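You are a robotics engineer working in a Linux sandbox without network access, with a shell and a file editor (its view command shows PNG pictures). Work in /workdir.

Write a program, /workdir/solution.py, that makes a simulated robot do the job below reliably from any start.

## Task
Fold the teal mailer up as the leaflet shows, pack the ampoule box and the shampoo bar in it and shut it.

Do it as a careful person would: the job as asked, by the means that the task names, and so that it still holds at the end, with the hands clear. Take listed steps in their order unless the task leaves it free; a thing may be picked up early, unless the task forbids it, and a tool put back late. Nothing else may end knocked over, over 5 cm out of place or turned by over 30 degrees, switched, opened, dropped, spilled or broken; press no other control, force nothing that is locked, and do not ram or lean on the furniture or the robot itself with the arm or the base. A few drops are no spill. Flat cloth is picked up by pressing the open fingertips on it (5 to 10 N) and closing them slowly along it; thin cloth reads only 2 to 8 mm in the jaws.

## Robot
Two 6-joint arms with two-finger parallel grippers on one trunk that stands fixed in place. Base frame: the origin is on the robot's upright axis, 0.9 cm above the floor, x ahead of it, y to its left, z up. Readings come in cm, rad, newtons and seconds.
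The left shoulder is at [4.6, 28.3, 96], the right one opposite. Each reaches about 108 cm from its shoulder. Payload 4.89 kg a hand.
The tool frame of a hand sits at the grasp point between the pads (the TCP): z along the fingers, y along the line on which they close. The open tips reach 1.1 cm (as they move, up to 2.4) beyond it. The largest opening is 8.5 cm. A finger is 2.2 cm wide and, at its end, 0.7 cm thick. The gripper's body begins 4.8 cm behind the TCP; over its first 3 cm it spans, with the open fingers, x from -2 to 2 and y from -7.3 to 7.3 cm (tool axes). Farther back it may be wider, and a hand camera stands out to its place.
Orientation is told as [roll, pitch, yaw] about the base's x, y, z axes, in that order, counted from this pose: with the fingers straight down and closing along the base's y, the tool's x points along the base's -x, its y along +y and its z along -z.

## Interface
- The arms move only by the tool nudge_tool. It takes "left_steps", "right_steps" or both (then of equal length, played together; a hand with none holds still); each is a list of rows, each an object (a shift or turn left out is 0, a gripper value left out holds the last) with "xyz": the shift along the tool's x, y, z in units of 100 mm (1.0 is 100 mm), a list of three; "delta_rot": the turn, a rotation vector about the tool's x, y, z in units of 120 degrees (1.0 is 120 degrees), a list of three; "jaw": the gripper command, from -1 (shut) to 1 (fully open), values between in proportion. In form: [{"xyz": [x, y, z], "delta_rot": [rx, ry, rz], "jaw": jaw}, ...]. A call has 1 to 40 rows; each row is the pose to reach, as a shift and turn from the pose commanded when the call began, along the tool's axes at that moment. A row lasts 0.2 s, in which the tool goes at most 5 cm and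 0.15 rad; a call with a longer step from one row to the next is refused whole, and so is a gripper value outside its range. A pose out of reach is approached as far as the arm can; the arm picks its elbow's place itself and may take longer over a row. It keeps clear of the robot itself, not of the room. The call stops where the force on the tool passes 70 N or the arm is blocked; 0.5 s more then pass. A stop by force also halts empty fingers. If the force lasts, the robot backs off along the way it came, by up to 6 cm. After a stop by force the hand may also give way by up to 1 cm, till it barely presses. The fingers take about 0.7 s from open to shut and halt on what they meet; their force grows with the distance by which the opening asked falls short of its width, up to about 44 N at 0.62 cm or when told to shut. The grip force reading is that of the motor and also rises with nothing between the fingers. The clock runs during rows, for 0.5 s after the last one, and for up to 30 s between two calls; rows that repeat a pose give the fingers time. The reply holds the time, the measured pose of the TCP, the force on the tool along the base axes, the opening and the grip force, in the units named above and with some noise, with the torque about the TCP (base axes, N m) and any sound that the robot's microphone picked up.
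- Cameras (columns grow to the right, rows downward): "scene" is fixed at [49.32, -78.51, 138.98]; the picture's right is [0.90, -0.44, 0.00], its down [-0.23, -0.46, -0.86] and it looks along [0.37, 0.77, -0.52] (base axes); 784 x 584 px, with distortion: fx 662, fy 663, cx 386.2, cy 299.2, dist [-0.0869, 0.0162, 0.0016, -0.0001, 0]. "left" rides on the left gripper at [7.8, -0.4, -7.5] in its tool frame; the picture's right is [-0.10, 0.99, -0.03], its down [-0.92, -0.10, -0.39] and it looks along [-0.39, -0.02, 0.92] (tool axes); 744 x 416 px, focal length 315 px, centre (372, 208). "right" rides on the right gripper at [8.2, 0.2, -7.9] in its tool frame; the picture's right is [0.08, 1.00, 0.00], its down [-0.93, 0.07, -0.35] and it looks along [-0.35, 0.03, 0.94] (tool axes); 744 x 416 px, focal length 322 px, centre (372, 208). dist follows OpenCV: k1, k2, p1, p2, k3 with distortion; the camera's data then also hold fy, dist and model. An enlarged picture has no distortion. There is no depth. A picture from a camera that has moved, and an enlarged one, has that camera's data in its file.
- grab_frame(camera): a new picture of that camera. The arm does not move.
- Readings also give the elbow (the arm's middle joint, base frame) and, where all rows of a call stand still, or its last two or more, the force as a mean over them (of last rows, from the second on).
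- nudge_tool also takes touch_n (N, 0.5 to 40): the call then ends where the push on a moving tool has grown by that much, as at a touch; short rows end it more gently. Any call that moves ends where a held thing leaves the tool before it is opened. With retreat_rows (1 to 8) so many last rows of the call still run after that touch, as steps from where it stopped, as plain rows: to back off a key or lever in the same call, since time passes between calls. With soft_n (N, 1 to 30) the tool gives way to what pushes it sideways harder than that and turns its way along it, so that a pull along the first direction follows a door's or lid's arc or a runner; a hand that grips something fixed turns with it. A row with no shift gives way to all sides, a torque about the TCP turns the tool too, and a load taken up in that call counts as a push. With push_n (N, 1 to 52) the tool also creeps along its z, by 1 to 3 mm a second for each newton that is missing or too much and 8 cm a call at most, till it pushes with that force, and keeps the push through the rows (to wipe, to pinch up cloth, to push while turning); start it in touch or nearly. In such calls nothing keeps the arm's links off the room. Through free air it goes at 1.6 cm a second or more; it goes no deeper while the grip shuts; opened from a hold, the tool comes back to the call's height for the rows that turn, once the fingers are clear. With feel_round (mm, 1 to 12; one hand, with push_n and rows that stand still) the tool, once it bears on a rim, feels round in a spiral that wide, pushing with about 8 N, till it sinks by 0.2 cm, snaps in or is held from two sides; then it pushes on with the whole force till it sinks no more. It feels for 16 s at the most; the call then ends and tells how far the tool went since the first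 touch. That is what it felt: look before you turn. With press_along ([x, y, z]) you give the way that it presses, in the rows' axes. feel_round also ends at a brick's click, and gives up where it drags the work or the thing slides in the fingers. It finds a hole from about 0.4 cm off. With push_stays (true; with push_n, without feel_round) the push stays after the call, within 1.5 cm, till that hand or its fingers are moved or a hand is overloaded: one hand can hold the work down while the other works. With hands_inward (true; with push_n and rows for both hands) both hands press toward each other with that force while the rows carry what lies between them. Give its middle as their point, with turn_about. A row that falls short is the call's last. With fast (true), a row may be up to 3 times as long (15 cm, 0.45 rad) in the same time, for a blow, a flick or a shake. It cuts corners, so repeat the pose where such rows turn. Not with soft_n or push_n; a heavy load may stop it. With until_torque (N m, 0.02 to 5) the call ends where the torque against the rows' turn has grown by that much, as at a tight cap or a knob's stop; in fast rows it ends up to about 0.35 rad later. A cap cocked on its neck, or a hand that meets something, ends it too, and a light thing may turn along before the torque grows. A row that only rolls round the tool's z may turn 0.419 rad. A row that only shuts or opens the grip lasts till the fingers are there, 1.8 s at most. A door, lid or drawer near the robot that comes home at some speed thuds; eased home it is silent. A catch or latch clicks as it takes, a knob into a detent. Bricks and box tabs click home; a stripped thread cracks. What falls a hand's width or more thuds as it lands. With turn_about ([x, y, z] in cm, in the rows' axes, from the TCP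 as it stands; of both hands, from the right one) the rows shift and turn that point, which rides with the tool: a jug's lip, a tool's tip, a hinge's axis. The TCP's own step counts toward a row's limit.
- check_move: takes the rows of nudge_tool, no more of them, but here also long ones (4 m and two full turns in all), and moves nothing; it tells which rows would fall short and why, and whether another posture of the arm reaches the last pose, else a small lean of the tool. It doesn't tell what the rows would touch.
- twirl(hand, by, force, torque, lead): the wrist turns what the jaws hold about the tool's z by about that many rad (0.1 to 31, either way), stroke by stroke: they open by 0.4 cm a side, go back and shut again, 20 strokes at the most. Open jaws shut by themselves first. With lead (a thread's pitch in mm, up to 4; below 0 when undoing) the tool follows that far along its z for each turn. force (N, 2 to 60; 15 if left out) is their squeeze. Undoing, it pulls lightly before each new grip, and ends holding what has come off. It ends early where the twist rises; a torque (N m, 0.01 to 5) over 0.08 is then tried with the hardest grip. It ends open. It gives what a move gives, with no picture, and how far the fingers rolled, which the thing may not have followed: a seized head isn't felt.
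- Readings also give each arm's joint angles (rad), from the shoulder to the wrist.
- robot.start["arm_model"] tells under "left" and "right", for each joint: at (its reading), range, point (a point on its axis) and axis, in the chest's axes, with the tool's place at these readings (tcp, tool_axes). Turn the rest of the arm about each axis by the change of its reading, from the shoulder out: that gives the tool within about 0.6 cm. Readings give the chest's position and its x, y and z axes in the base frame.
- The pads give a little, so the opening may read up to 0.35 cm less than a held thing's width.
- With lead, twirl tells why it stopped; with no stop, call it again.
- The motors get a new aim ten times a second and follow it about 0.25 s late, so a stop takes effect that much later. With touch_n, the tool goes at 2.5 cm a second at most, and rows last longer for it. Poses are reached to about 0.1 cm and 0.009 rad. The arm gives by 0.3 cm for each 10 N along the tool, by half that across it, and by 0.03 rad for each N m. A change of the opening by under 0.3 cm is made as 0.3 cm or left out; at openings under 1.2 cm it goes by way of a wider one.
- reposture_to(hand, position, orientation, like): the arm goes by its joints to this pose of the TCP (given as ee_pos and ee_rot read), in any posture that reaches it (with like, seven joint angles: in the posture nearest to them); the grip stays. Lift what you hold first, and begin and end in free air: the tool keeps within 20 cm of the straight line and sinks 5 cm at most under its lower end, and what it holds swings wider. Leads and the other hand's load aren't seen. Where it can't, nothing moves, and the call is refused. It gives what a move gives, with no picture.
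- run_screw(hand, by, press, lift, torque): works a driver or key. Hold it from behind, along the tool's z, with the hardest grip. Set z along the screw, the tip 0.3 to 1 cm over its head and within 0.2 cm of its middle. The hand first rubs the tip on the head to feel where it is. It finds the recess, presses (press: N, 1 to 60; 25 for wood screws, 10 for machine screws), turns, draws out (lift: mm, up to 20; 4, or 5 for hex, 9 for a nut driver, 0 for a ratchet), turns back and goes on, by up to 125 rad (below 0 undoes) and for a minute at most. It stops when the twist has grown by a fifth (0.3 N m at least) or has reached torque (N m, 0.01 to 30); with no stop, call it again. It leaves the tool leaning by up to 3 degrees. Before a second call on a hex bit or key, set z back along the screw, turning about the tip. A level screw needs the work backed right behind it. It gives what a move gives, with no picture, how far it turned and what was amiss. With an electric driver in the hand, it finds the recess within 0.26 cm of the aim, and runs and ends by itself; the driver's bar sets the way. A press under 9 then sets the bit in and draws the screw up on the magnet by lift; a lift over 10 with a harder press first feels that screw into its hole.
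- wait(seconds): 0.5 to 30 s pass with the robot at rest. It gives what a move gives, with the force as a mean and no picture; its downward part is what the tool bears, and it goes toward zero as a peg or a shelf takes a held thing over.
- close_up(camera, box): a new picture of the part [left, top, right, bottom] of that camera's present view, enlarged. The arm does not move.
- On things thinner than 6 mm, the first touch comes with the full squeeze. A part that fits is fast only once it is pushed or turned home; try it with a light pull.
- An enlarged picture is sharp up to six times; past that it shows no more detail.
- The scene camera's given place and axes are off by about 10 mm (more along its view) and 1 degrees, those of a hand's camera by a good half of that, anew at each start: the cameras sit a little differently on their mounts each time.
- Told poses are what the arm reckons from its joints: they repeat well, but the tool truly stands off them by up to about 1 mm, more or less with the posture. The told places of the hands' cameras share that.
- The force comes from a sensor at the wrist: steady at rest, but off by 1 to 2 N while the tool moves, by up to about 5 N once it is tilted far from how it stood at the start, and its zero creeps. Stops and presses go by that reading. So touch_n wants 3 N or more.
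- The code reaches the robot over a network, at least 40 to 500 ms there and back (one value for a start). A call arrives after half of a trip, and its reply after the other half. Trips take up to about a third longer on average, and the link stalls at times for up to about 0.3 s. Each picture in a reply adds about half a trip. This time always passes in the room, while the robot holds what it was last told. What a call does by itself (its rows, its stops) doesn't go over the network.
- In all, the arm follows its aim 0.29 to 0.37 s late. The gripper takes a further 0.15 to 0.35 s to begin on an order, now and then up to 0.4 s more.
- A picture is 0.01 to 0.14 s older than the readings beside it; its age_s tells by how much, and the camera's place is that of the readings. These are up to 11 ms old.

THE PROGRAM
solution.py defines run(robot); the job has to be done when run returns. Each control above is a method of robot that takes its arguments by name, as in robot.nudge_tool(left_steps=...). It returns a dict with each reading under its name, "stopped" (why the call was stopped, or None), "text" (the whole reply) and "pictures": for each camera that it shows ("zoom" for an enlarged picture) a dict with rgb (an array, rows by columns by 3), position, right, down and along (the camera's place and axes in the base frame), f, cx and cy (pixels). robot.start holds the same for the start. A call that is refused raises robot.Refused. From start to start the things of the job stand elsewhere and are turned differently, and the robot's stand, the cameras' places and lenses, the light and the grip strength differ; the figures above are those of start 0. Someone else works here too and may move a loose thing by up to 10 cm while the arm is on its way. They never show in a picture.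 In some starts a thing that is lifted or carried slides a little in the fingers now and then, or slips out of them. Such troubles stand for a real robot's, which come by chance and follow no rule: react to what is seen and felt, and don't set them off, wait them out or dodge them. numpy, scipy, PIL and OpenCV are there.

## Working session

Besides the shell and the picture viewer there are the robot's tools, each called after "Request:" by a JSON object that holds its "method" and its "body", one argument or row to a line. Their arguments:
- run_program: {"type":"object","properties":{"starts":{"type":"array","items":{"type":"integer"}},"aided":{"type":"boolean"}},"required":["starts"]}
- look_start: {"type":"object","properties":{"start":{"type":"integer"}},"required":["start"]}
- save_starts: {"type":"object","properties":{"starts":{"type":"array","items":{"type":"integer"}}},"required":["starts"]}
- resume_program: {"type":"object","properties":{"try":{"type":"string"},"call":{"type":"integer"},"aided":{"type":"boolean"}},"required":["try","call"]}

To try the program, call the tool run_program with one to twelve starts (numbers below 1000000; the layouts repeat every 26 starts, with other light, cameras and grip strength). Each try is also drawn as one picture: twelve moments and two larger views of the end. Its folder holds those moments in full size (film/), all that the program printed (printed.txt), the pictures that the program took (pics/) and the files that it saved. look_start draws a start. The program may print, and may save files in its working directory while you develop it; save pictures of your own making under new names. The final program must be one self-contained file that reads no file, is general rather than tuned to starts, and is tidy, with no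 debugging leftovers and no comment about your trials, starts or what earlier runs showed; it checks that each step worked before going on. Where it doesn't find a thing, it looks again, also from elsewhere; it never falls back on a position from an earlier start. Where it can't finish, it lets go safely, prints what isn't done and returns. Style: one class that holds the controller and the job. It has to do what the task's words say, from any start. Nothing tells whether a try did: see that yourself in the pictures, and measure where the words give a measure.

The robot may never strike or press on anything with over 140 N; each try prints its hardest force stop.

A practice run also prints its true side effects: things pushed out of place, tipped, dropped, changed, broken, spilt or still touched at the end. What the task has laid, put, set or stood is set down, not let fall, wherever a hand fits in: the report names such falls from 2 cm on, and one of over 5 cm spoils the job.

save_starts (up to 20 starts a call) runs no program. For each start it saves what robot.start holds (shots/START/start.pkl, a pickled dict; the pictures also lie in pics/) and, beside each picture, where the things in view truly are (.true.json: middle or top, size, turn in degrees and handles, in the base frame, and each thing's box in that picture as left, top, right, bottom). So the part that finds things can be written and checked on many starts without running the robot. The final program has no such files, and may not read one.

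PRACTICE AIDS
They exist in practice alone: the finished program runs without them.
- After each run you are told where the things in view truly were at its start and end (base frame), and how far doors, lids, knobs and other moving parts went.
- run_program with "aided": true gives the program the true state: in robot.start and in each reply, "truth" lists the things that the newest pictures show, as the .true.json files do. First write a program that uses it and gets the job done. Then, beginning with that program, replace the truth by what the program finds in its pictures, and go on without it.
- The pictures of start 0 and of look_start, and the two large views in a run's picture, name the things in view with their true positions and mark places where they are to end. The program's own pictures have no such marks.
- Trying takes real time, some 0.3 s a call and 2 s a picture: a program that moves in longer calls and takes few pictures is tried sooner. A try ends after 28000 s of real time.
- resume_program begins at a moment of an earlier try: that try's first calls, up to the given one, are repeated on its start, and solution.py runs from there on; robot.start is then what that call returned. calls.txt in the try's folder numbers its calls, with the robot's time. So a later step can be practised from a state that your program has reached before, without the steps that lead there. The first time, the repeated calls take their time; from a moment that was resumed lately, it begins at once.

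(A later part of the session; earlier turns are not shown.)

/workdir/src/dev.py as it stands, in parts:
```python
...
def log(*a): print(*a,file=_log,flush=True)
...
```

Request:
{"method": "run_program", "body": {
  "starts": [25,16,9],
  "aided": true
}}

```text
start 25: the program ran to its end; ended at 894 s after 498 calls; force stops 0; side effects: none; picture: runs/043_start25/film.png
truly, at the start (base frame, cm): teal mailer middle [77.8, 43.6, 78.9], turned -66.0 degrees; ampoule box middle [93.5, 13.4, 80.6], turned -73.0 degrees; teal mailer inside top [78.2, 43.8, 79.1], turned -66.0 degrees; shampoo bar middle [81.5, 4.3, 80.7], turned 148.0 degrees; teal mailer left front ear middle [64.7, 51.1, 78.9], turned to -0.0 degrees (shut 90.0, open 0.0); teal mailer front wall middle [69.5, 40.0, 78.9], turned to 0.0 degrees (shut 90.0, open 0.0); teal mailer right front ear middle [74.6, 28.9, 78.9], turned to -0.0 degrees (shut 90.0, open 0.0); teal mailer left outer wall middle [72.5, 55.6, 78.9], turned to -0.0 degrees (shut 90.0, open 0.0); teal mailer left wall top middle [71.1, 58.8, 78.9], turned to 0.0 degrees (shut 90.0, open 0.0); teal mailer left inner wall middle [69.7, 62.0, 78.9], turned to 0.0 degrees (shut 90.0, open 0.0)
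truly, at the end (base frame, cm): ampoule box middle [93.5, 13.4, 80.6], turned -73.0 degrees; shampoo bar middle [81.5, 4.3, 80.7], turned 148.0 degrees; teal mailer right wall top middle [75.3, 23.0, 85.2], turned to 93.6 degrees (shut 90.0, open 0.0); teal mailer left wall top middle [77.6, 42.1, 85.2], turned to 92.5 degrees (shut 90.0, open 0.0); teal mailer right outer wall middle [75.2, 22.7, 82.1], turned to 89.6 degrees (shut 90.0, open 0.0); teal mailer left outer wall middle [77.6, 42.4, 82.1], turned to 89.6 degrees (shut 90.0, open 0.0); teal mailer left lid wing middle [77.7, 41.3, 82.7], turned to 89.1 degrees (shut 90.0, open 0.0); teal mailer right lid wing middle [75.6, 23.8, 82.7], turned to 89.6 degrees (shut 90.0, open 0.0); teal mailer left inner wall middle [77.5, 41.7, 82.1], turned to 86.9 degrees (shut 90.0, open 0.0); teal mailer right inner wall middle [75.3, 23.4, 82.1], turned to 85.8 degrees (shut 90.0, open 0.0); kit board middle [85.0, 9.7, 79.1], turned -60.0 degrees; teal mailer lid middle [76.5, 32.5, 85.0], turned to 91.1 degrees (shut 90.0, open 0.0); teal mailer front wall middle [70.6, 33.2, 82.1], turned to 89.2 degrees (shut 90.0, open 0.0); teal mailer back wall middle [82.2, 31.8, 82.1], turned to 91.2 degrees (shut 90.0, open 0.0); rubber stamp middle [101.3, -8.5, 82.7], turned -41.0 degrees
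truly, parts that move: teal mailer left front ear turns from 90 (shut) to 0 (open) degrees: -0 at the start, -21.3 to 157.8 on the way, 89.5 at the end; teal mailer front wall turns from 90 (shut) to 0 (open) degrees: 0 at the start, 0 to 144 on the way, 89.2 at the end; teal mailer right front ear turns from 90 (shut) to 0 (open) degrees: -0 at the start, -21.3 to 157.1 on the way, 89.6 at the end; teal mailer left outer wall turns from 90 (shut) to 0 (open) degrees: -0 at the start, -0.2 to 90.5 on the way, 89.6 at the end; teal mailer left wall top turns from 90 (shut) to 0 (open) degrees: 0 at the start, 0 to 94.1 on the way, 92.5 at the end; teal mailer left inner wall turns from 90 (shut) to 0 (open) degrees: 0 at the start, 0 to 138 on the way, 86.9 at the end; teal mailer back wall turns from 90 (shut) to 0 (open) degrees: -0 at the start, -0.1 to 145 on the way, 91.2 at the end; teal mailer left back ear turns from 90 (shut) to 0 (open) degrees: 0 at the start, -18.7 to 161.3 on the way, 89.9 at the end

start 16: the program ran to its end; ended at 878 s after 439 calls; force stops 0; side effects: none; picture: runs/043_start16/film.png
truly, at the start (base frame, cm): teal mailer middle [75.7, 0.5, 77.7], turned -65.0 degrees; ampoule box middle [83.0, -44.8, 79.3], turned 160.0 degrees; teal mailer inside top [76.1, 0.7, 77.8], turned -65.0 degrees; shampoo bar middle [70.0, -34.4, 79.3], turned -175.0 degrees; teal mailer left front ear middle [62.2, 7.5, 77.7], turned to -0.0 degrees (shut 90.0, open 0.0); teal mailer left outer wall middle [70.0, 12.6, 77.7], turned to -0.0 degrees (shut 90.0, open 0.0); teal mailer left wall top middle [68.4, 16.0, 77.7], turned to -0.0 degrees (shut 90.0, open 0.0); teal mailer front wall middle [67.2, -3.5, 77.7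], turned to 0.0 degrees (shut 90.0, open 0.0); teal mailer left inner wall middle [66.7, 19.5, 77.7], turned to 0.0 degrees (shut 90.0, open 0.0); kit board middle [78.5, -37.1, 77.9], turned -105.0 degrees; teal mailer left back ear middle [78.9, 15.4, 77.7], turned to 0.0 degrees (shut 90.0, open 0.0); teal mailer right front ear middle [72.5, -14.4, 77.7], turned to -0.0 degrees (shut 90.0, open 0.0); rubber stamp middle [82.7, -53.8, 81.4], turned -84.0 degrees; teal mailer back wall middle [84.3, 4.6, 77.7], turned to -0.0 degrees (shut 90.0, open 0.0); teal mailer right outer wall middle [81.5, -11.5, 77.7], turned to -0.0 degrees (shut 90.0, open 0.0); teal mailer right inner wall middle [84.7, -18.4, 77.7], turned to 0.0 degrees (shut 90.0, open 0.0)
truly, at the end (base frame, cm): ampoule box middle [83.0, -44.8, 79.3], turned 160.0 degrees; shampoo bar middle [70.0, -34.4, 79.3], turned -175.0 degrees; teal mailer left wall top middle [71.8, 14.7, 84.7], turned to 91.9 degrees (shut 90.0, open 0.0); teal mailer right wall top middle [70.5, -4.3, 84.7], turned to 92.6 degrees (shut 90.0, open 0.0); teal mailer left outer wall middle [71.8, 15.0, 81.2], turned to 89.6 degrees (shut 90.0, open 0.0); teal mailer right outer wall middle [70.5, -4.6, 81.2], turned to 89.6 degrees (shut 90.0, open 0.0); teal mailer left lid wing middle [71.9, 13.8, 81.8], turned to 91.8 degrees (shut 90.0, open 0.0); teal mailer left inner wall middle [71.8, 14.3, 81.2], turned to 87.5 degrees (shut 90.0, open 0.0); teal mailer right inner wall middle [70.5, -3.9, 81.2], turned to 86.8 degrees (shut 90.0, open 0.0); teal mailer right lid wing middle [70.7, -3.3, 81.8], turned to 93.4 degrees (shut 90.0, open 0.0); teal mailer lid middle [71.2, 5.2, 84.4], turned to 91.2 degrees (shut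 90.0, open 0.0); teal mailer front wall middle [65.2, 5.6, 81.1], turned to 89.3 degrees (shut 90.0, open 0.0); teal mailer tuck flap middle [65.5, 5.6, 81.1], turned to 88.5 degrees (shut 90.0, open 0.0); kit board middle [78.5, -37.1, 77.9], turned -105.0 degrees; teal mailer back wall middle [77.0, 4.8, 81.2], turned to 91.1 degrees (shut 90.0, open 0.0); rubber stamp middle [82.7, -53.8, 81.4], turned -84.0 degrees
truly, parts that move: teal mailer left front ear turns from 90 (shut) to 0 (open) degrees: -0 at the start, -25.5 to 156.3 on the way, 89.5 at the end; teal mailer left outer wall turns from 90 (shut) to 0 (open) degrees: -0 at the start, -0.1 to 90.4 on the way, 89.6 at the end; teal mailer left wall top turns from 90 (shut) to 0 (open) degrees: -0 at the start, -0 to 93.1 on the way, 91.9 at the end; teal mailer front wall turns from 90 (shut) to 0 (open) degrees: 0 at the start, 0 to 145.8 on the way, 89.3 at the end; teal mailer left inner wall turns from 90 (shut) to 0 (open) degrees: 0 at the start, 0 to 132.1 on the way, 87.5 at the end; teal mailer left back ear turns from 90 (shut) to 0 (open) degrees: 0 at the start, -18.3 to 158.7 on the way, 89.5 at the end; teal mailer right front ear turns from 90 (shut) to 0 (open) degrees: -0 at the start, -25.5 to 156.4 on the way, 89.6 at the end; teal mailer back wall turns from 90 (shut) to 0 (open) degrees: -0 at the start, -0.1 to 144.3 on the way, 91.1 at the end

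start 9: the program ran to its end; ended at 805 s after 426 calls; force stops 0; side effects: none; picture: runs/043_start9/film.png
truly, at the start (base frame, cm): teal mailer middle [78.2, 18.3, 77.6], turned -91.0 degrees; ampoule box middle [87.9, -25.1, 79.2], turned -103.0 degrees; teal mailer inside top [78.6, 18.3, 77.7], turned -91.0 degrees; shampoo bar middle [80.7, -14.3, 79.2], turned 146.0 degrees; teal mailer left front ear middle [69.4, 29.0, 77.6], turned to -0.0 degrees (shut 90.0, open 0.0); teal mailer left wall top middle [78.5, 34.5, 77.6], turned to 0.0 degrees (shut 90.0, open 0.0); teal mailer left outer wall middle [78.4, 30.5, 77.6], turned to -0.0 degrees (shut 90.0, open 0.0); teal mailer left inner wall middle [78.5, 38.5, 77.6], turned to 0.0 degrees (shut 90.0, open 0.0); teal mailer front wall middle [69.1, 18.4, 77.6], turned to 0.0 degrees (shut 90.0, open 0.0); teal mailer left back ear middle [87.4, 28.8, 77.6], turned to 0.0 degrees (shut 90.0, open 0.0); teal mailer right front ear middle [69.1, 7.8, 77.6], turned to -0.0 degrees (shut 90.0, open 0.0); teal mailer back wall middle [87.4, 18.1, 77.6], turned to -0.0 degrees (shut 90.0, open 0.0); teal mailer right outer wall middle [78.1, 6.0, 77.6], turned to -0.0 degrees (shut 90.0, open 0.0); teal mailer left lid wing middle [96.4, 28.2, 77.6], turned to 0.0 degrees (shut 90.0, open 0.0); teal mailer right wall top middle [78.0, 2.0, 77.6], turned to 0.0 degrees (shut 90.0, open 0.0); teal mailer right back ear middle [87.1, 7.5, 77.6], turned to 0.0 degrees (shut 90.0, open 0.0)
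truly, at the end (base frame, cm): ampoule box middle [87.9, -25.1, 79.2], turned -103.0 degrees; shampoo bar middle [80.7, -14.3, 79.2], turned 146.0 degrees; teal mailer left wall top middle [72.5, 30.2, 84.9], turned to 92.9 degrees (shut 90.0, open 0.0); teal mailer right wall top middle [71.3, 13.8, 84.9], turned to 92.9 degrees (shut 90.0, open 0.0); teal mailer left outer wall middle [72.5, 30.5, 81.3], turned to 89.6 degrees (shut 90.0, open 0.0); teal mailer right outer wall middle [71.3, 13.4, 81.3], turned to 89.7 degrees (shut 90.0, open 0.0); teal mailer left inner wall middle [72.5, 29.8, 81.3], turned to 86.5 degrees (shut 90.0, open 0.0); teal mailer left lid wing middle [72.6, 29.2, 82.0], turned to 93.4 degrees (shut 90.0, open 0.0); teal mailer right inner wall middle [71.3, 14.2, 81.3], turned to 86.6 degrees (shut 90.0, open 0.0); teal mailer right lid wing middle [71.5, 14.8, 82.0], turned to 94.2 degrees (shut 90.0, open 0.0); teal mailer lid middle [71.9, 22.0, 84.7], turned to 91.4 degrees (shut 90.0, open 0.0); teal mailer front wall middle [66.4, 22.4, 81.2], turned to 89.3 degrees (shut 90.0, open 0.0); teal mailer tuck flap middle [66.7, 22.4, 81.2], turned to 88.2 degrees (shut 90.0, open 0.0); teal mailer back wall middle [77.3, 21.6, 81.3], turned to 91.0 degrees (shut 90.0, open 0.0); kit board middle [81.7, -20.6, 77.8], turned -87.0 degrees; hair towel middle [80.3, 84.0, 80.4], its own corners [[90.3, 89.3, 77.7], [78.1, 81.4, 77.9], [70.0, 90.6, 77.7], [92.5, 82.5, 78.3]], 19% lying open
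truly, parts that move: teal mailer left front ear turns from 90 (shut) to 0 (open) degrees: -0 at the start, -25.5 to 156.1 on the way, 89.5 at the end; teal mailer left wall top turns from 90 (shut) to 0 (open) degrees: 0 at the start, 0 to 94 on the way, 92.9 at the end; teal mailer left outer wall turns from 90 (shut) to 0 (open) degrees: -0 at the start, -0.1 to 90.4 on the way, 89.6 at the end; teal mailer left inner wall turns from 90 (shut) to 0 (open) degrees: 0 at the start, 0 to 137.2 on the way, 86.5 at the end; teal mailer front wall turns from 90 (shut) to 0 (open) degrees: 0 at the start, 0 to 145.8 on the way, 89.3 at the end; teal mailer left back ear turns from 90 (shut) to 0 (open) degrees: 0 at the start, -18.6 to 157.5 on the way, 89.5 at the end; teal mailer right front ear turns from 90 (shut) to 0 (open) degrees: -0 at the start, -25.5 to 155.8 on the way, 89.7 at the end; teal mailer back wall turns from 90 (shut) to 0 (open) degrees: -0 at the start, -0.1 to 144.9 on the way, 91 at the end
```

```bash
cd /workdir; cat > sm <<'E'
#!/bin/bash
# short log: drop good looks, marks, wedges
cd /workdir; for d in $(ls -d runs/$1*); do echo "## $d"; grep -v -E "look (0\.[789]|1\.0). (0\.[5-9]|1\.0|0.4[6-9])|MARK| wedge " $d/log.txt | sed -E 's/ #[0-9]+//; s/,-?0\.0[0-9](,-?[0-9.]+\))/\1/; s/0\././g; s/ +/ /g' | cut -c1-${2:-150}; done
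E
chmod +x sm; ./sm 043_start16
```

```text
## runs/043_start16
50 calibrated .94 | e(.04,.01,.4)
55 == survey() 0 True | e(.04,.01,.4)
[19.72290054 11.8469217 6.99381254] [19.6, 11.8, .3]
85 edge [ .17 -.02 -.07] R[-8,-3,35]o6.3 | e(-.04,.05,.4)
93 lifted L[0,5,3]o.0 R[-7,-2,34]o6.3 | e(-.04,.05,.4) Lbe=56
106 pushed R[-5,-1,34]o6.3 | e(.03,.02,.2) Lbe=117
113 == raise_handle() 0 True R[-5,-2,34]o6.3 | e(.03,.01,.2)
116 carry -7 0 -20 R[-5,-1,34]o6.3 | e(.03,.01,.2)
185 pushed L[-6,1,7]o.0 R[-6,0,34]o.0 | e(-.23,.03,.3) front=146 Lfe=-26 Rfe=-26
196 == raise_front() 0 True | e(.03,-.03,-.1)
199 carry 2 0 20 | e(.03,-.03,-.1)
245 over L[-1,4,13]o.3 | e(.13,-.12,-.39,.8) tilt3 back=144 Lbe=-18(66)
254 == raise_back() 0 True | e(.02,.05,.1)
287 pushed R[-6,2,35]o6.7 | e(.02,.05,.2) back=72(84) Lbe=159(8)
293 == turn_ear('back', 1) 0 True R[-5,2,34]o6.7 | e(.05,.05,.1)
312 pushed R[-5,2,34]o6.7 | e(.05,.05,.1) front=80(85) back=72(72) Lfe=156(-11)
317 == turn_ear('front', 1) 0 True R[-5,1,34]o6.7 | e(.05,-.00,-.0)
317 carry 2 4 -15 R[-5,1,34]o6.7 | e(.05,-.00,-.0)
377 pushed L[-5,-3,35]o6.8 | e(.05,.03,-.1) back=76(72) Rbe=159(-8)
384 == turn_ear('back', -1) 0 True L[-5,-2,35]o6.8 | e(.06,.05,-.1)
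403 pushed L[-5,-2,35]o6.8 | e(-.03,.06,-.1) back=76(76) Rfe=156(-13)
408 == turn_ear('front', -1) 0 True L[-5,-2,34]o6.8 | e(-.01,.02,-.0)
420 pushed L[-4,-2,35]o6.8 R[-4,0,-1]o.0 | e(-.12,-.07,-.0) front=92(81)
423 == square_wall('front', -1) 0 True L[-4,-1,35]o6.8 | e(.02,-.02,.5)
423 carry -2 0 -10 L[-4,-1,35]o6.8 | e(.02,-.02,.5)
436 look .86 .44 | e(-.02,-.04,.0) front=87(86)
436 look .85 .44 | e(-.01,-.03,-.0) Rbe=93(82)
474 pushed L[-6,-2,35]o6.8 | e(.03,.01,-.3) flap=0(3) Rw=3
478 == square_wall('back', -1) 0 True L[-6,-1,36]o6.8 | e(.08,.03,-.2)
508 edge [ . .05 -.06] L[-8,2,35]o.0 | e(-.05,-.02,-.3)
516 lifted L[-8,3,35]o.0 | e(-.05,-.02,-.3) Rt=15 Ri=43
524 raised L[-7,3,35]o.0 | e(-.05,-.02,-.3) Ro=82 Ri=50
552 rolled L[-6,2,34]o.0 | e(.03,.02,-.2) Rfe=90(92) Rbe=89(82) Ro=89 Rt=21 Ri=128
569 pinched .93 L[-5,1,33]o.0 | e(.03,.12,-.2) Rt=59 Ri=120
 NOTE 574.3 ['heard: click, click']
574 seated True [ 2.01 -9.54 1.24] L[-2,0,35]o.0 R[-6,-5,49]o1.0 | e(.03,.12,-.2) back=88(85) Rt=88 Ri=92
584 == fold_side(-1,) 0 True L[-4,0,35]o.0 | e(.01,-.00,.1)
611 edge [ .03 . -.08] R[-6,-3,34]o4.1 | e(.03,.08,.0)
619 lifted R[-6,-3,33]o4.1 | e(-.07,.07,.0) Lbe=94(94) Lt=16 Li=42
628 raised R[-6,-4,34]o4.2 | e(-.07,.07,.0) Lo=85 Li=45
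656 rolled L[-2,2,2]o3.2 R[-5,-3,33]o4.2 | e(-.03,-.06,.0) Lbe=90(94) Lo=89 Lt=31 Li=119
673 pinched .93 L[0,4,7]o.9 R[-5,-4,35]o4.2 | e(-.03,-.06,.0) Lt=59 Li=121
 NOTE 677.9 ['heard: click, click']
678 seated True [2.08 9.54 1.25] L[-1,5,47]o1.0 R[-5,-4,34]o4.2 | e(-.03,-.06,.0) Lfe=90(91) Lt=86 Li=94
688 == fold_side(1,) 0 True R[-7,-5,34]o4.2 | e(.02,.05,.0)
708 pushed L[-3,3,5]o.0 R[-6,-4,33]o4.2 | e(.02,.05,.0) lid=-4(0) Li=87(94) Lw=156 Rw=-1
718 == fold_wing(1,) 0 True R[-6,-4,33]o4.2 | e(.05,-.04,-.0)
753 pushed L[-6,3,33]o4.2 | e(.07,.06,.0) lid=-4 Rw=159
763 == fold_wing(-1,) 0 True L[-6,3,35]o4.2 | e(-.00,.02,-.1)
775 look .85 .40 | e(-.01,.05,.2) back=89(90)
803 bent L[0,7,12]o.3 R[-6,-5,34]o4.2 | e(-.01,.06,.1) back=88(91) lid=-57(-4) flap=124(0)
812 == crease_flap(1,) 0 True R[-5,-5,35]o4.2 | e(.04,.04,-.0)
861 pressed L[5,1,14]o6.8 R[-4,-3,34]o4.2 | e(.04,.04,-.0) lid=91 flap=88
876 == shut_lid(1,) 0 True |~ e(-.02,.00,-.1)
```

```bash
cd /workdir && (./sm 043_start25; ./sm 043_start9) | grep -E "##|look|False|NOTE|lifted|raised|rolled|pinched|seated|pressed|travel|carry|wing|flap\(|square"
```

```text
## runs/043_start25
90 lifted L[0,4,3]o.0 R[-8,-3,34]o6.2 | e(-.09,.01,-.0) Lbe=57
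110 carry -11 0 -30 R[-8,-3,34]o6.2 | e(.00,-.04,-.2)
184 carry 3 2 40 | e(-.03,.09,-.5)
236 carry -3 2 -15 | e(.05,.04,-.3)
314 carry -1 -8 -40 R[-6,4,33]o6.8 | e(.05,-.02,-.1)
403 look .71 .32 L[-4,-2,34]o6.8 R[-3,2,0]o.0 | e(-.09,-.01,-.5) Lbe=94(94) Rfe=92(97)
403 look .73 .33 L[-4,-2,34]o6.8 R[-3,2,0]o.0 | e(-.09,-.03,-.5) Lfe=93(93) Lbe=94(91) Rbe=93(96)
417 look .73 .33 L[-4,-2,33]o6.8 | e(-.11,-.05,-.7) front=86(86)
417 look .74 .33 L[-4,-2,33]o6.8 | e(-.11,-.05,-.7) Rfe=92(108) Rbe=93(98)
417 == square_wall('front', -1) 0 True L[-4,-2,33]o6.8 | e(-.11,-.05,-.7) Rfe=92(97) Rbe=93(96)
434 == square_wall('back', -1) 0 True L[-4,-2,33]o6.8 R[-4,3,1]o.0 | e(-.11,-.05,-.4)
436 carry 4 0 10 L[-4,-2,33]o6.8 R[-4,3,1]o.0 | e(-.11,-.05,-.4)
445 look .74 .29 | e(-.06,-.06,-.3) Lbe=94(95)
445 look .76 .29 | e(-.06,-.01,-.3) Lfe=93(95) Rfe=92(94)
489 lifted L[-5,2,34]o.0 | e(-.12,-.22,.3) Rt=26 Ri=31
496 raised L[-5,2,34]o.0 | e(-.12,-.22,.3) Ro=86 Rt=28 Ri=28
521 rolled L[-4,2,34]o.0 | e(-.03,-.07,.2) Rbe=90(96) Ro=89 Rt=91 Ri=59
537 pinched .96 L[-4,-2,36]o.0 R[-3,0,4]o1.0 | e(-.08,.12,.2) Rt=79 Ri=102
 NOTE 542.1 ['heard: click, click']
542 seated True [ 1.93 -9.68 .63] L[-1,-1,35]o.0 R[-5,-10,48]o.9 | e(-.08,.12,.2) front=88(87) back=88(84) Rt=89 Ri=91
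551 look .75 .42 L[-4,-2,36]o.0 | e(-.15,.19,-.2) front=88(92) back=88(88) Ro=90(87) Rt=94(90)
553 carry 3 0 5 L[-4,-3,36]o.0 | e(-.19,.07,-.6)
577 look .83 .32 | e(-.00,-.00,.5) front=91(91) back=88(88)
606 lifted L[0,4,1]o.0 R[-8,-3,34]o4.2 | e(-.01,.09,-.5) Lt=15 Li=43
612 raised R[-8,-3,34]o4.2 | e(-.01,.09,-.5) Lo=78 Li=56
638 rolled R[-6,-2,34]o4.2 | e(-.08,.04,-.5) Lfe=90 Lbe=90 Lo=90 Lt=14 Li=135
656 pinched 1.20 L[2,5,6]o1.2 R[-5,-4,-6]o4.1 | e(.02,.06,-1.47,.5) tilt7 Lt=60 Li=119
661 seated False [2.05 9.69 .83] L[-4,2,47]o1.4 R[-1,-3,-6]o4.1 | e(-.08,.04,-1.27,-.5) tilt8 Lt=65 Li=115
 NOTE 663.4 ['heard: click, click']
672 carry -1 -6 15 R[-2,3,1]o3.9 | e(-.05,-.04,-.3)
728 == fold_wing(1,) 0 True R[-5,-1,34]o4.2 | e(.02,.05,-.5)
728 carry 2 0 -20 R[-5,-1,34]o4.2 | e(.02,.05,-.5)
738 look .77 .40 | e(-.09,-.02,-.3) front=91(89) Lo=90(96) Lw=89(90)
738 look .73 .35 | e(-.09,-.04,-.3) front=91(88) back=89(91) lid=-1(-4) Lfe=90(85) Lo=90(99) Lt=93(32)
790 == fold_wing(-1,) 0 True | e(.03,.19,.2)
832 == crease_flap(1,) 0 True R[-6,-1,34]o4.2 | e(-.03,.11,.2)
878 pressed L[5,-1,14]o6.8 R[-5,0,34]o4.2 | e(-.02,.01,.2) lid=91 flap=88
892 look .78 .42 |~ e(.00,.22,.1) lid=91(92) Lo=90(98)
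## runs/043_start9
90 lifted L[1,4,4]o.0 R[-4,-5,34]o6.4 | e(-.08,-.01,.2) Lbe=58
111 carry -6 0 -10 R[-2,-3,35]o6.4 | e(-.02,-.01,.0)
188 carry 0 0 35 | e(-.02,.00,.2)
300 carry 0 4 -15 R[-5,0,35]o6.8 | e(.04,-.02,-.0)
398 == square_wall('front', -1) 0 True L[-3,0,35]o6.8 | e(.00,.07,.5)
414 == square_wall('back', -1) 0 True L[-4,1,34]o6.8 | e(.05,.05,.3)
449 lifted L[-8,1,35]o.0 | e(-.11,-.09,.3) Rt=15 Ri=45
456 raised L[-8,1,35]o.0 | e(-.11,-.09,.3) Ro=80 Rt=12 Ri=55
483 rolled L[-5,1,35]o.0 | e(-.05,.00,.3) Rbe=90(92) Ro=90(40) Rt=11 Ri=138
500 pinched .91 L[-5,0,34]o.0 R[0,-2,4]o.9 | e(-.14,.01,.3) Rfe=90(92) Rt=59 Ri=121
 NOTE 504.7 ['heard: click, click']
505 seated True [ 2.14 -8.26 1.73] L[-1,0,33]o.0 R[-4,-8,47]o.9 | e(-.14,.01,.3) back=88(85) Rt=84 Ri=96
548 lifted R[-4,-5,35]o4.2 | e(-.07,.06,-.3) Lt=15 Li=44
556 raised R[-4,-4,33]o4.1 | e(-.07,.06,-.3) Lo=84 Lt=11 Li=50
582 rolled R[-3,-4,35]o4.2 | e(-.05,-.09,-.3) Lfe=90(92) Lbe=90(93) Lo=90 Lt=16 Li=132
599 pinched .91 L[-1,3,5]o.9 R[-3,-4,34]o4.2 | e(-.15,-.09,-.3) Lt=59 Li=120
 NOTE 603.4 ['heard: click, click']
603 seated True [2.09 8.29 1.58] L[-8,5,49]o.9 R[-2,-4,32]o4.2 | e(-.15,-.09,-.3) Lt=89 Li=92
641 == fold_wing(1,) 0 True R[-4,-4,35]o4.2 | e(-.04,-.04,-.6)
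641 carry 0 0 -10 R[-4,-4,35]o4.2 | e(-.04,-.04,-.6)
701 == fold_wing(-1,) 0 True L[-2,3,33]o4.2 | e(-.01,-.06,-.4)
743 == crease_flap(1,) 0 True R[-4,-5,34]o4.2 | e(-.06,.01,-.3)
789 pressed L[4,1,14]o6.8 R[-4,-4,33]o4.2 | e(-.05,-.09,-.3) lid=92 flap=88
```

```bash
cd /workdir && ls && wc -l src/*.py && cat src/a_geom.py
```

```text
build.py
dry.py
hm
kin.py
lg
lib0.py
log.txt
mont.py
offl.py
old
pics
runs
shots
sm
solution.py
src
start0
t2.py
t3.py
t_find.py
t_ik.py
t_map.py
tools.py
view
x1.py
zm
  309 src/a_geom.py
  247 src/b_vision.py
  205 src/c_motion.py
  227 src/d_sight.py
   69 src/dev.py
  243 src/e_walls.py
   85 src/f_sides.py
   82 src/g_lid.py
 1467 total
"""Fold a roll-end mailer, pack the ampoule box and the shampoo bar in it and shut it.

Lengths are in cm and angles in degrees. The mailer's own frame sits in the middle of its
bottom: X points to the back wall, Y to the left side wall and Z up. A side is +1 (left) or
-1 (right), and each hand works on the side of the same sign.
"""
import functools
import itertools
import re
from types import SimpleNamespace

import cv2
import numpy as np
from scipy.spatial import cKDTree
from scipy.spatial.transform import Rotation

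X, Y, Z = np.eye(3)
LEFT, RIGHT = 1, -1
HAND = {LEFT: "left", RIGHT: "right"}
CAMERAS = ("scene", "left", "right")
FINGERS_DOWN = np.diag([-1.0, 1.0, -1.0])
CARD = 0.28
TIP = 2.4
PALM = 4.8
PAD_HALF_WIDTH = 1.1
PAD_THICKNESS = 0.7
FULL_OPENING = 8.5
ROOM = 2.0
TOUCH_OVERRUN = 0.04
LOW_THINGS = 3
HANDLE = ("back ear", LEFT)


# ---------------------------------------------------------------- geometry

def unit(v):
    v = np.asarray(v, float)
    return v / np.linalg.norm(v)


def sind(angle):
    return np.sin(np.radians(angle))


def cosd(angle):
    return np.cos(np.radians(angle))


def turn(axis, angle):
    x, y, z = unit(axis)
    k = np.array([[0, -z, y], [z, 0, -x], [-y, x, 0]])
    return np.eye(3) + sind(angle) * k + (1 - cosd(angle)) * k @ k


def rotvec(matrix):
    return Rotation.from_matrix(matrix).as_rotvec()


def pose(position=(0, 0, 0), axes=np.eye(3)):
    t = np.eye(4)
    t[:3, :3], t[:3, 3] = axes, position
    return t


def turn_about(point, axis, angle):
    axes = turn(axis, angle)
    return pose(point - axes @ point, axes)


def apply(t, points):
    return np.asarray(points, float) @ t[:3, :3].T + t[:3, 3]


def blend(a, b, share):
    swing = Rotation.from_rotvec(share * rotvec(a[:3, :3].T @ b[:3, :3])).as_matrix()
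    return pose(a[:3, 3] + share * (b[:3, 3] - a[:3, 3]), a[:3, :3] @ swing)


def distance(a, b):
    return np.linalg.norm((a - b)[:3, 3])


def path_length(poses):
    """The length of a way, with ten cm for each radian of turn."""
    return sum(distance(a, b) + 7 * np.linalg.norm((b - a)[:3, :3]) for a, b in zip(poses, poses[1:]))


def sweep(start, end, step):
    return np.linspace(start, end, int(np.ceil(abs(end - start) / step)) + 1)


def between(stages, parts):
    """The stages with evenly spread ones put in between."""
    stages = np.array(stages, float)
    return np.vstack([np.linspace(a, b, parts, endpoint=False) for a, b in zip(stages, stages[1:])] + [stages[-1]])


def tool_axes(along, camera_side):
    """Axes of a tool whose fingers point `along`, with its camera toward `camera_side`."""
    z = unit(along)
    x = unit(camera_side - z * (camera_side @ z))
    return np.column_stack([x, np.cross(z, x), z])


def leaning(toward, lean):
    """Axes of a tool that points down, with its body and its camera leaning to one side."""
    return tool_axes(-cosd(lean) * Z - sind(lean) * toward, toward)


def tip_reach(opening):
    """How far the finger tips stand beyond the TCP at this opening."""
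    return np.sqrt(5.75 ** 2 - (opening / 2 - 0.55) ** 2) - 3.32


def tip_pose(tip, axes, opening=0.0):
    return pose(tip - axes[:, 2] * tip_reach(opening), axes)


def holding_pose(x, y, toward, lean, opening):
    """The pose in which the finger tips stand on flat card."""
    return tip_pose(np.array([x, y, CARD / 2 + PAD_HALF_WIDTH * sind(lean)]), leaning(toward, lean), opening)


def finger_corners():
    """Corners of the shut fingers in the tool's frame."""
    outline = [(1.1, 0.7, TIP), (0.7, 1.3, 1.8), (1.1, 0.7, -1.35), (0.7, 1.3, -1.0)]
    return np.array([(i * x, k * y, z) for x, y, z in outline for i in (-1, 1) for k in (-1, 1)])


def pushing_pose(point, normal, axes):
    """The pose in which the shut fingers' leading corner meets a face at this point."""
    corners = finger_corners()[:8] @ axes.T
    middle = corners[:4].mean(axis=0)
    return pose(point - middle + normal * (middle @ normal - (corners @ normal).min()), axes)


def backed(t, length):
    return t @ pose(-length * Z)


def hand_bars(opening):
    """Half a hand as rounded bars: both ends in the tool's y and z, the radius, and the span in x."""
    h, tip = opening / 2, tip_reach(opening)
    knuckle, elbow = (h + 2.5, tip - 5.0), (5.6 + 0.26 * h, -6.4 - 0.5 * h)
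    return [((h + 0.35, tip - 0.35), (h + 0.35, tip - 3.4), 0.35, -1.1, 1.1),
            ((h + 0.9, tip - 1.0), (h + 0.9, tip - 3.4), 0.4, -0.7, 0.7),
            ((h + 1.1, tip - 3.8), knuckle, 0.6, -1.4, 1.4),
            (knuckle, elbow, 0.6, -1.4, 1.4),
            (elbow, (3.0, -8.0), 0.6, -1.4, 1.4),
            ((h + 1.1, tip - 4.2), (1.3, -7.0), 0.6, -2.0, 2.0),
            ((0.0, -6.9), (1.9, -6.9), 2.0, -2.0, 2.0),
            ((0.0, -12.0), (0.0, -30.0), 3.8, -3.8, 3.8),
            ((0.0, -10.0), (0.0, -11.0), 1.7, -5.4, -3.1),
            ((0.0, -9.9), (0.3, -9.9), 1.9, 3.1, 9.8)]


def hand_parts(opening):
    """Points on the outside of each part of a hand, in the tool's frame."""
    rim = np.c_[cosd(np.arange(0, 360, 45)), sind(np.arange(0, 360, 45))]
    parts = []
    for start, end, radius, low, high in hand_bars(opening):
        spine = np.linspace(start, end, 2 + int(abs(end[1] - start[1]) / 4))
        flat = (spine[:, None] + radius * rim).reshape(-1, 2)
        parts += [np.vstack([np.c_[np.full(len(flat), x), flat * (mirror, 1)] for x in (low, high)]) for mirror in (1, -1)]
    return parts


@functools.lru_cache(maxsize=64)
def hand_shape(opening):
    return np.vstack(hand_parts(opening))


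def hand_points(tool, opening):
    return apply(tool, hand_shape(round(opening, 1)))


def hand_gap(tool, opening, points):
    """The distance of each point from a hand."""
    local = (points - tool[:3, 3]) @ tool[:3, :3]
    x, y, z = local[:, 0], np.abs(local[:, 1]), local[:, 2]
    gap = np.full(len(points), np.inf)
    for (y0, z0), (y1, z1), radius, low, high in hand_bars(opening):
        dy, dz = y1 - y0, z1 - z0
        share = np.clip(((y - y0) * dy + (z - z0) * dz) / (dy * dy + dz * dz), 0, 1)
        across = np.hypot(y - y0 - share * dy, z - z0 - share * dz) - radius
        along = np.maximum(low - x, x - high)
        gap = np.minimum(gap, np.hypot(across.clip(0), along.clip(0)) + np.maximum(across, along).clip(None, 0))
    return gap


# ---------------------------------------------------------------- the blank

def blank_panels(length, width, height):
    """The die cut, flat: name -> (parent, point on the crease, way the panel runs, outline)."""
    a, b, h = width / 2, length / 2, height
    ear_y, wing_y, flap_y = b - 0.33, b - 1.12, b - 1.66
    lid_x = a + h
    flap_x = lid_x + width - 0.35
    ear, wing, flap = 0.45 * width + 0.05, h - 0.98, h - 0.68
    tall = h - 0.27

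    def both(half):
        return half + [(x, -y) for x, y in half[::-1]]

    corner = [(flap_x + flap - 2 + 2 * sind(t), flap_y - 2 + 2 * cosd(t)) for t in (0, 30, 60, 90)]
    panels = {
        "base": (None, 0 * X, X, both([(-a, b), (a, b)])),
        "front": ("base", -a * X, -X, both([(-a - h, ear_y), (-a, ear_y)])),
        "back": ("base", a * X, X, both([(a, ear_y), (lid_x, ear_y)])),
        "lid": ("back", lid_x * X, X, both([(lid_x, wing_y), (flap_x, wing_y)])),
        "flap": ("lid", flap_x * X, X, both([(flap_x, flap_y)] + corner)),
    }
    ear_cut = [(0.27, 0), (0.27, ear), (0.75 * tall, ear), (tall - 0.16, ear / 2), (tall, 0)]
    wing_cut = [(0.028, 0), (0.042, 0.2), (0.085, 0.39), (0.16, 0.57), (0.27, 0.76),
                (0.435, 1), (0.705, 1), (0.895, 0)]
    for s in (LEFT, RIGHT):
        rim, roll = b + h, b + h + 0.68
        foot = roll + h - 0.24
        for wall, way in (("front", -1), ("back", 1)):
            panels[wall + " ear", s] = (wall, s * ear_y * Y, s * Y,
                                        [(way * (a + u), s * (ear_y + v)) for u, v in ear_cut])
        for name, parent, y0, y1, x0, x1 in (("outer", "base", b, rim, a + 0.12, a + 0.12),
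                                             ("top", "outer", rim, roll, a - 0.3, a - 0.3),
                                             ("inner", "top", roll, foot, a - 0.3, a - 0.6)):
            outline = [(-x0, s * y0), (x0, s * y0), (x1, s * y1), (-x1, s * y1)]
            panels[name, s] = (parent if name == "outer" else (parent, s), s * y0 * Y, s * Y, outline)
        panels["wing", s] = ("lid", s * wing_y * Y, s * Y,
                             [(lid_x + u * width, s * (wing_y + v * wing)) for u, v in wing_cut])
    return {name: (parent, crease, way, np.c_[outline, np.zeros(len(outline))])
            for name, (parent, crease, way, outline) in panels.items()}


def panel_poses(panels, base, folds):
    """For each panel, the map from the flat blank to the base frame."""
    poses = {"base": base}
    for name, (parent, crease, way, _) in panels.items():
        if parent is not None:
            poses[name] = poses[parent] @ turn_about(crease, (way[1], -way[0], 0), folds.get(name, 0.0))
    return poses


def strip_folds(side, outer, top, inner):
    return {("outer", side): outer, ("top", side): top, ("inner", side): inner}


def panel_points(outline, spacing):
    """Points along the edge and over the face of a flat panel."""
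    edge = np.vstack([np.linspace(p, q, int(np.linalg.norm(q - p) / spacing) + 2)
                      for p, q in zip(outline, np.roll(outline, 1, axis=0))])
    middle = outline.mean(axis=0)
    return np.vstack([middle + share * (edge[::skip] - middle) for share, skip in ((1, 1), (0.7, 2), (0.35, 3))])


# ---------------------------------------------------------------- the arms

def arm_chain(model, chest):
    joints = [0, 1, 3, 4, 5, 6]
    chain = {key: np.array(model[key], float)[joints] for key in ("at", "range", "point", "axis")}
    chain["point"] += chest
    chain["axis"] /= np.linalg.norm(chain["axis"], axis=1)[:, None]
    chain["tool"] = pose(np.add(model["tcp"], chest), np.array(model["tool_axes"]).T)
    return chain


def arm_forward(chain, joints):
    """The tool's pose, and a point on each joint's axis with that axis."""
    turns = Rotation.from_rotvec(chain["axis"] * (joints - chain["at"])[:, None]).as_matrix()
    t, points, axes = np.eye(4), [], []
    for point, axis, axes_turn in zip(chain["point"], chain["axis"], turns):
        points.append(apply(t, point))
        axes.append(t[:3, :3] @ axis)
        t = t @ pose(point - axes_turn @ point, axes_turn)
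    return t @ chain["tool"], np.array(points), np.array(axes)


def arm_inverse(chain, target):
    """Joint angles for a pose, with the elbow and the wrist as at the start; else None."""
    base, shoulder, elbow, wrist, hub, flange = chain["point"]
    across = chain["axis"][1]
    upper, fore = (np.linalg.norm(np.cross(d, across)) for d in (elbow - shoulder, wrist - elbow))
    offset = (hub - base) @ across
    along = target[:3, 2]
    centre = target[:3, 3] - along * ((chain["tool"][:3, 3] - hub) @ chain["tool"][:3, 2]) - base
    span = np.hypot(*centre[:2])
    if span < abs(offset) + 5:
        return None
    heading = np.arctan2(centre[1], centre[0]) - np.arcsin(offset / span)
    ahead = np.array([np.cos(heading), np.sin(heading), 0])
    side = np.cross(Z, ahead)
    link = np.cross(along, side)
    if np.linalg.norm(link) < 0.12:
        return None
    link = unit(link)
    to_wrist = centre - link * abs((flange - hub) @ chain["axis"][4])
    out, up = to_wrist @ ahead, to_wrist[2]
    bend_cos = (out ** 2 + up ** 2 - upper ** 2 - fore ** 2) / (2 * upper * fore)
    if not -0.95 < bend_cos < 0.975:
        return None
    bend = np.arccos(bend_cos)
    lift = np.arctan2(out, up) - np.arctan2(fore * np.sin(bend), upper + fore * bend_cos)
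    low = chain["range"][3, 0]
    pitch = (lift + bend + np.arctan2(link[2], link @ ahead) - low) % (2 * np.pi) + low
    mirror = chain["axis"][0, 2]
    swing = np.arccos(mirror * along @ side)
    joints = np.array([mirror * heading, lift, bend, pitch, swing, 0.0])
    reached, _, axes = arm_forward(chain, joints)
    joints[5] = rotvec(target[:3, :3] @ reached[:3, :3].T) @ axes[5]
    inside = (joints > chain["range"][:, 0] + 0.02) & (joints < chain["range"][:, 1] - 0.02)
    return joints if inside.all() else None
```

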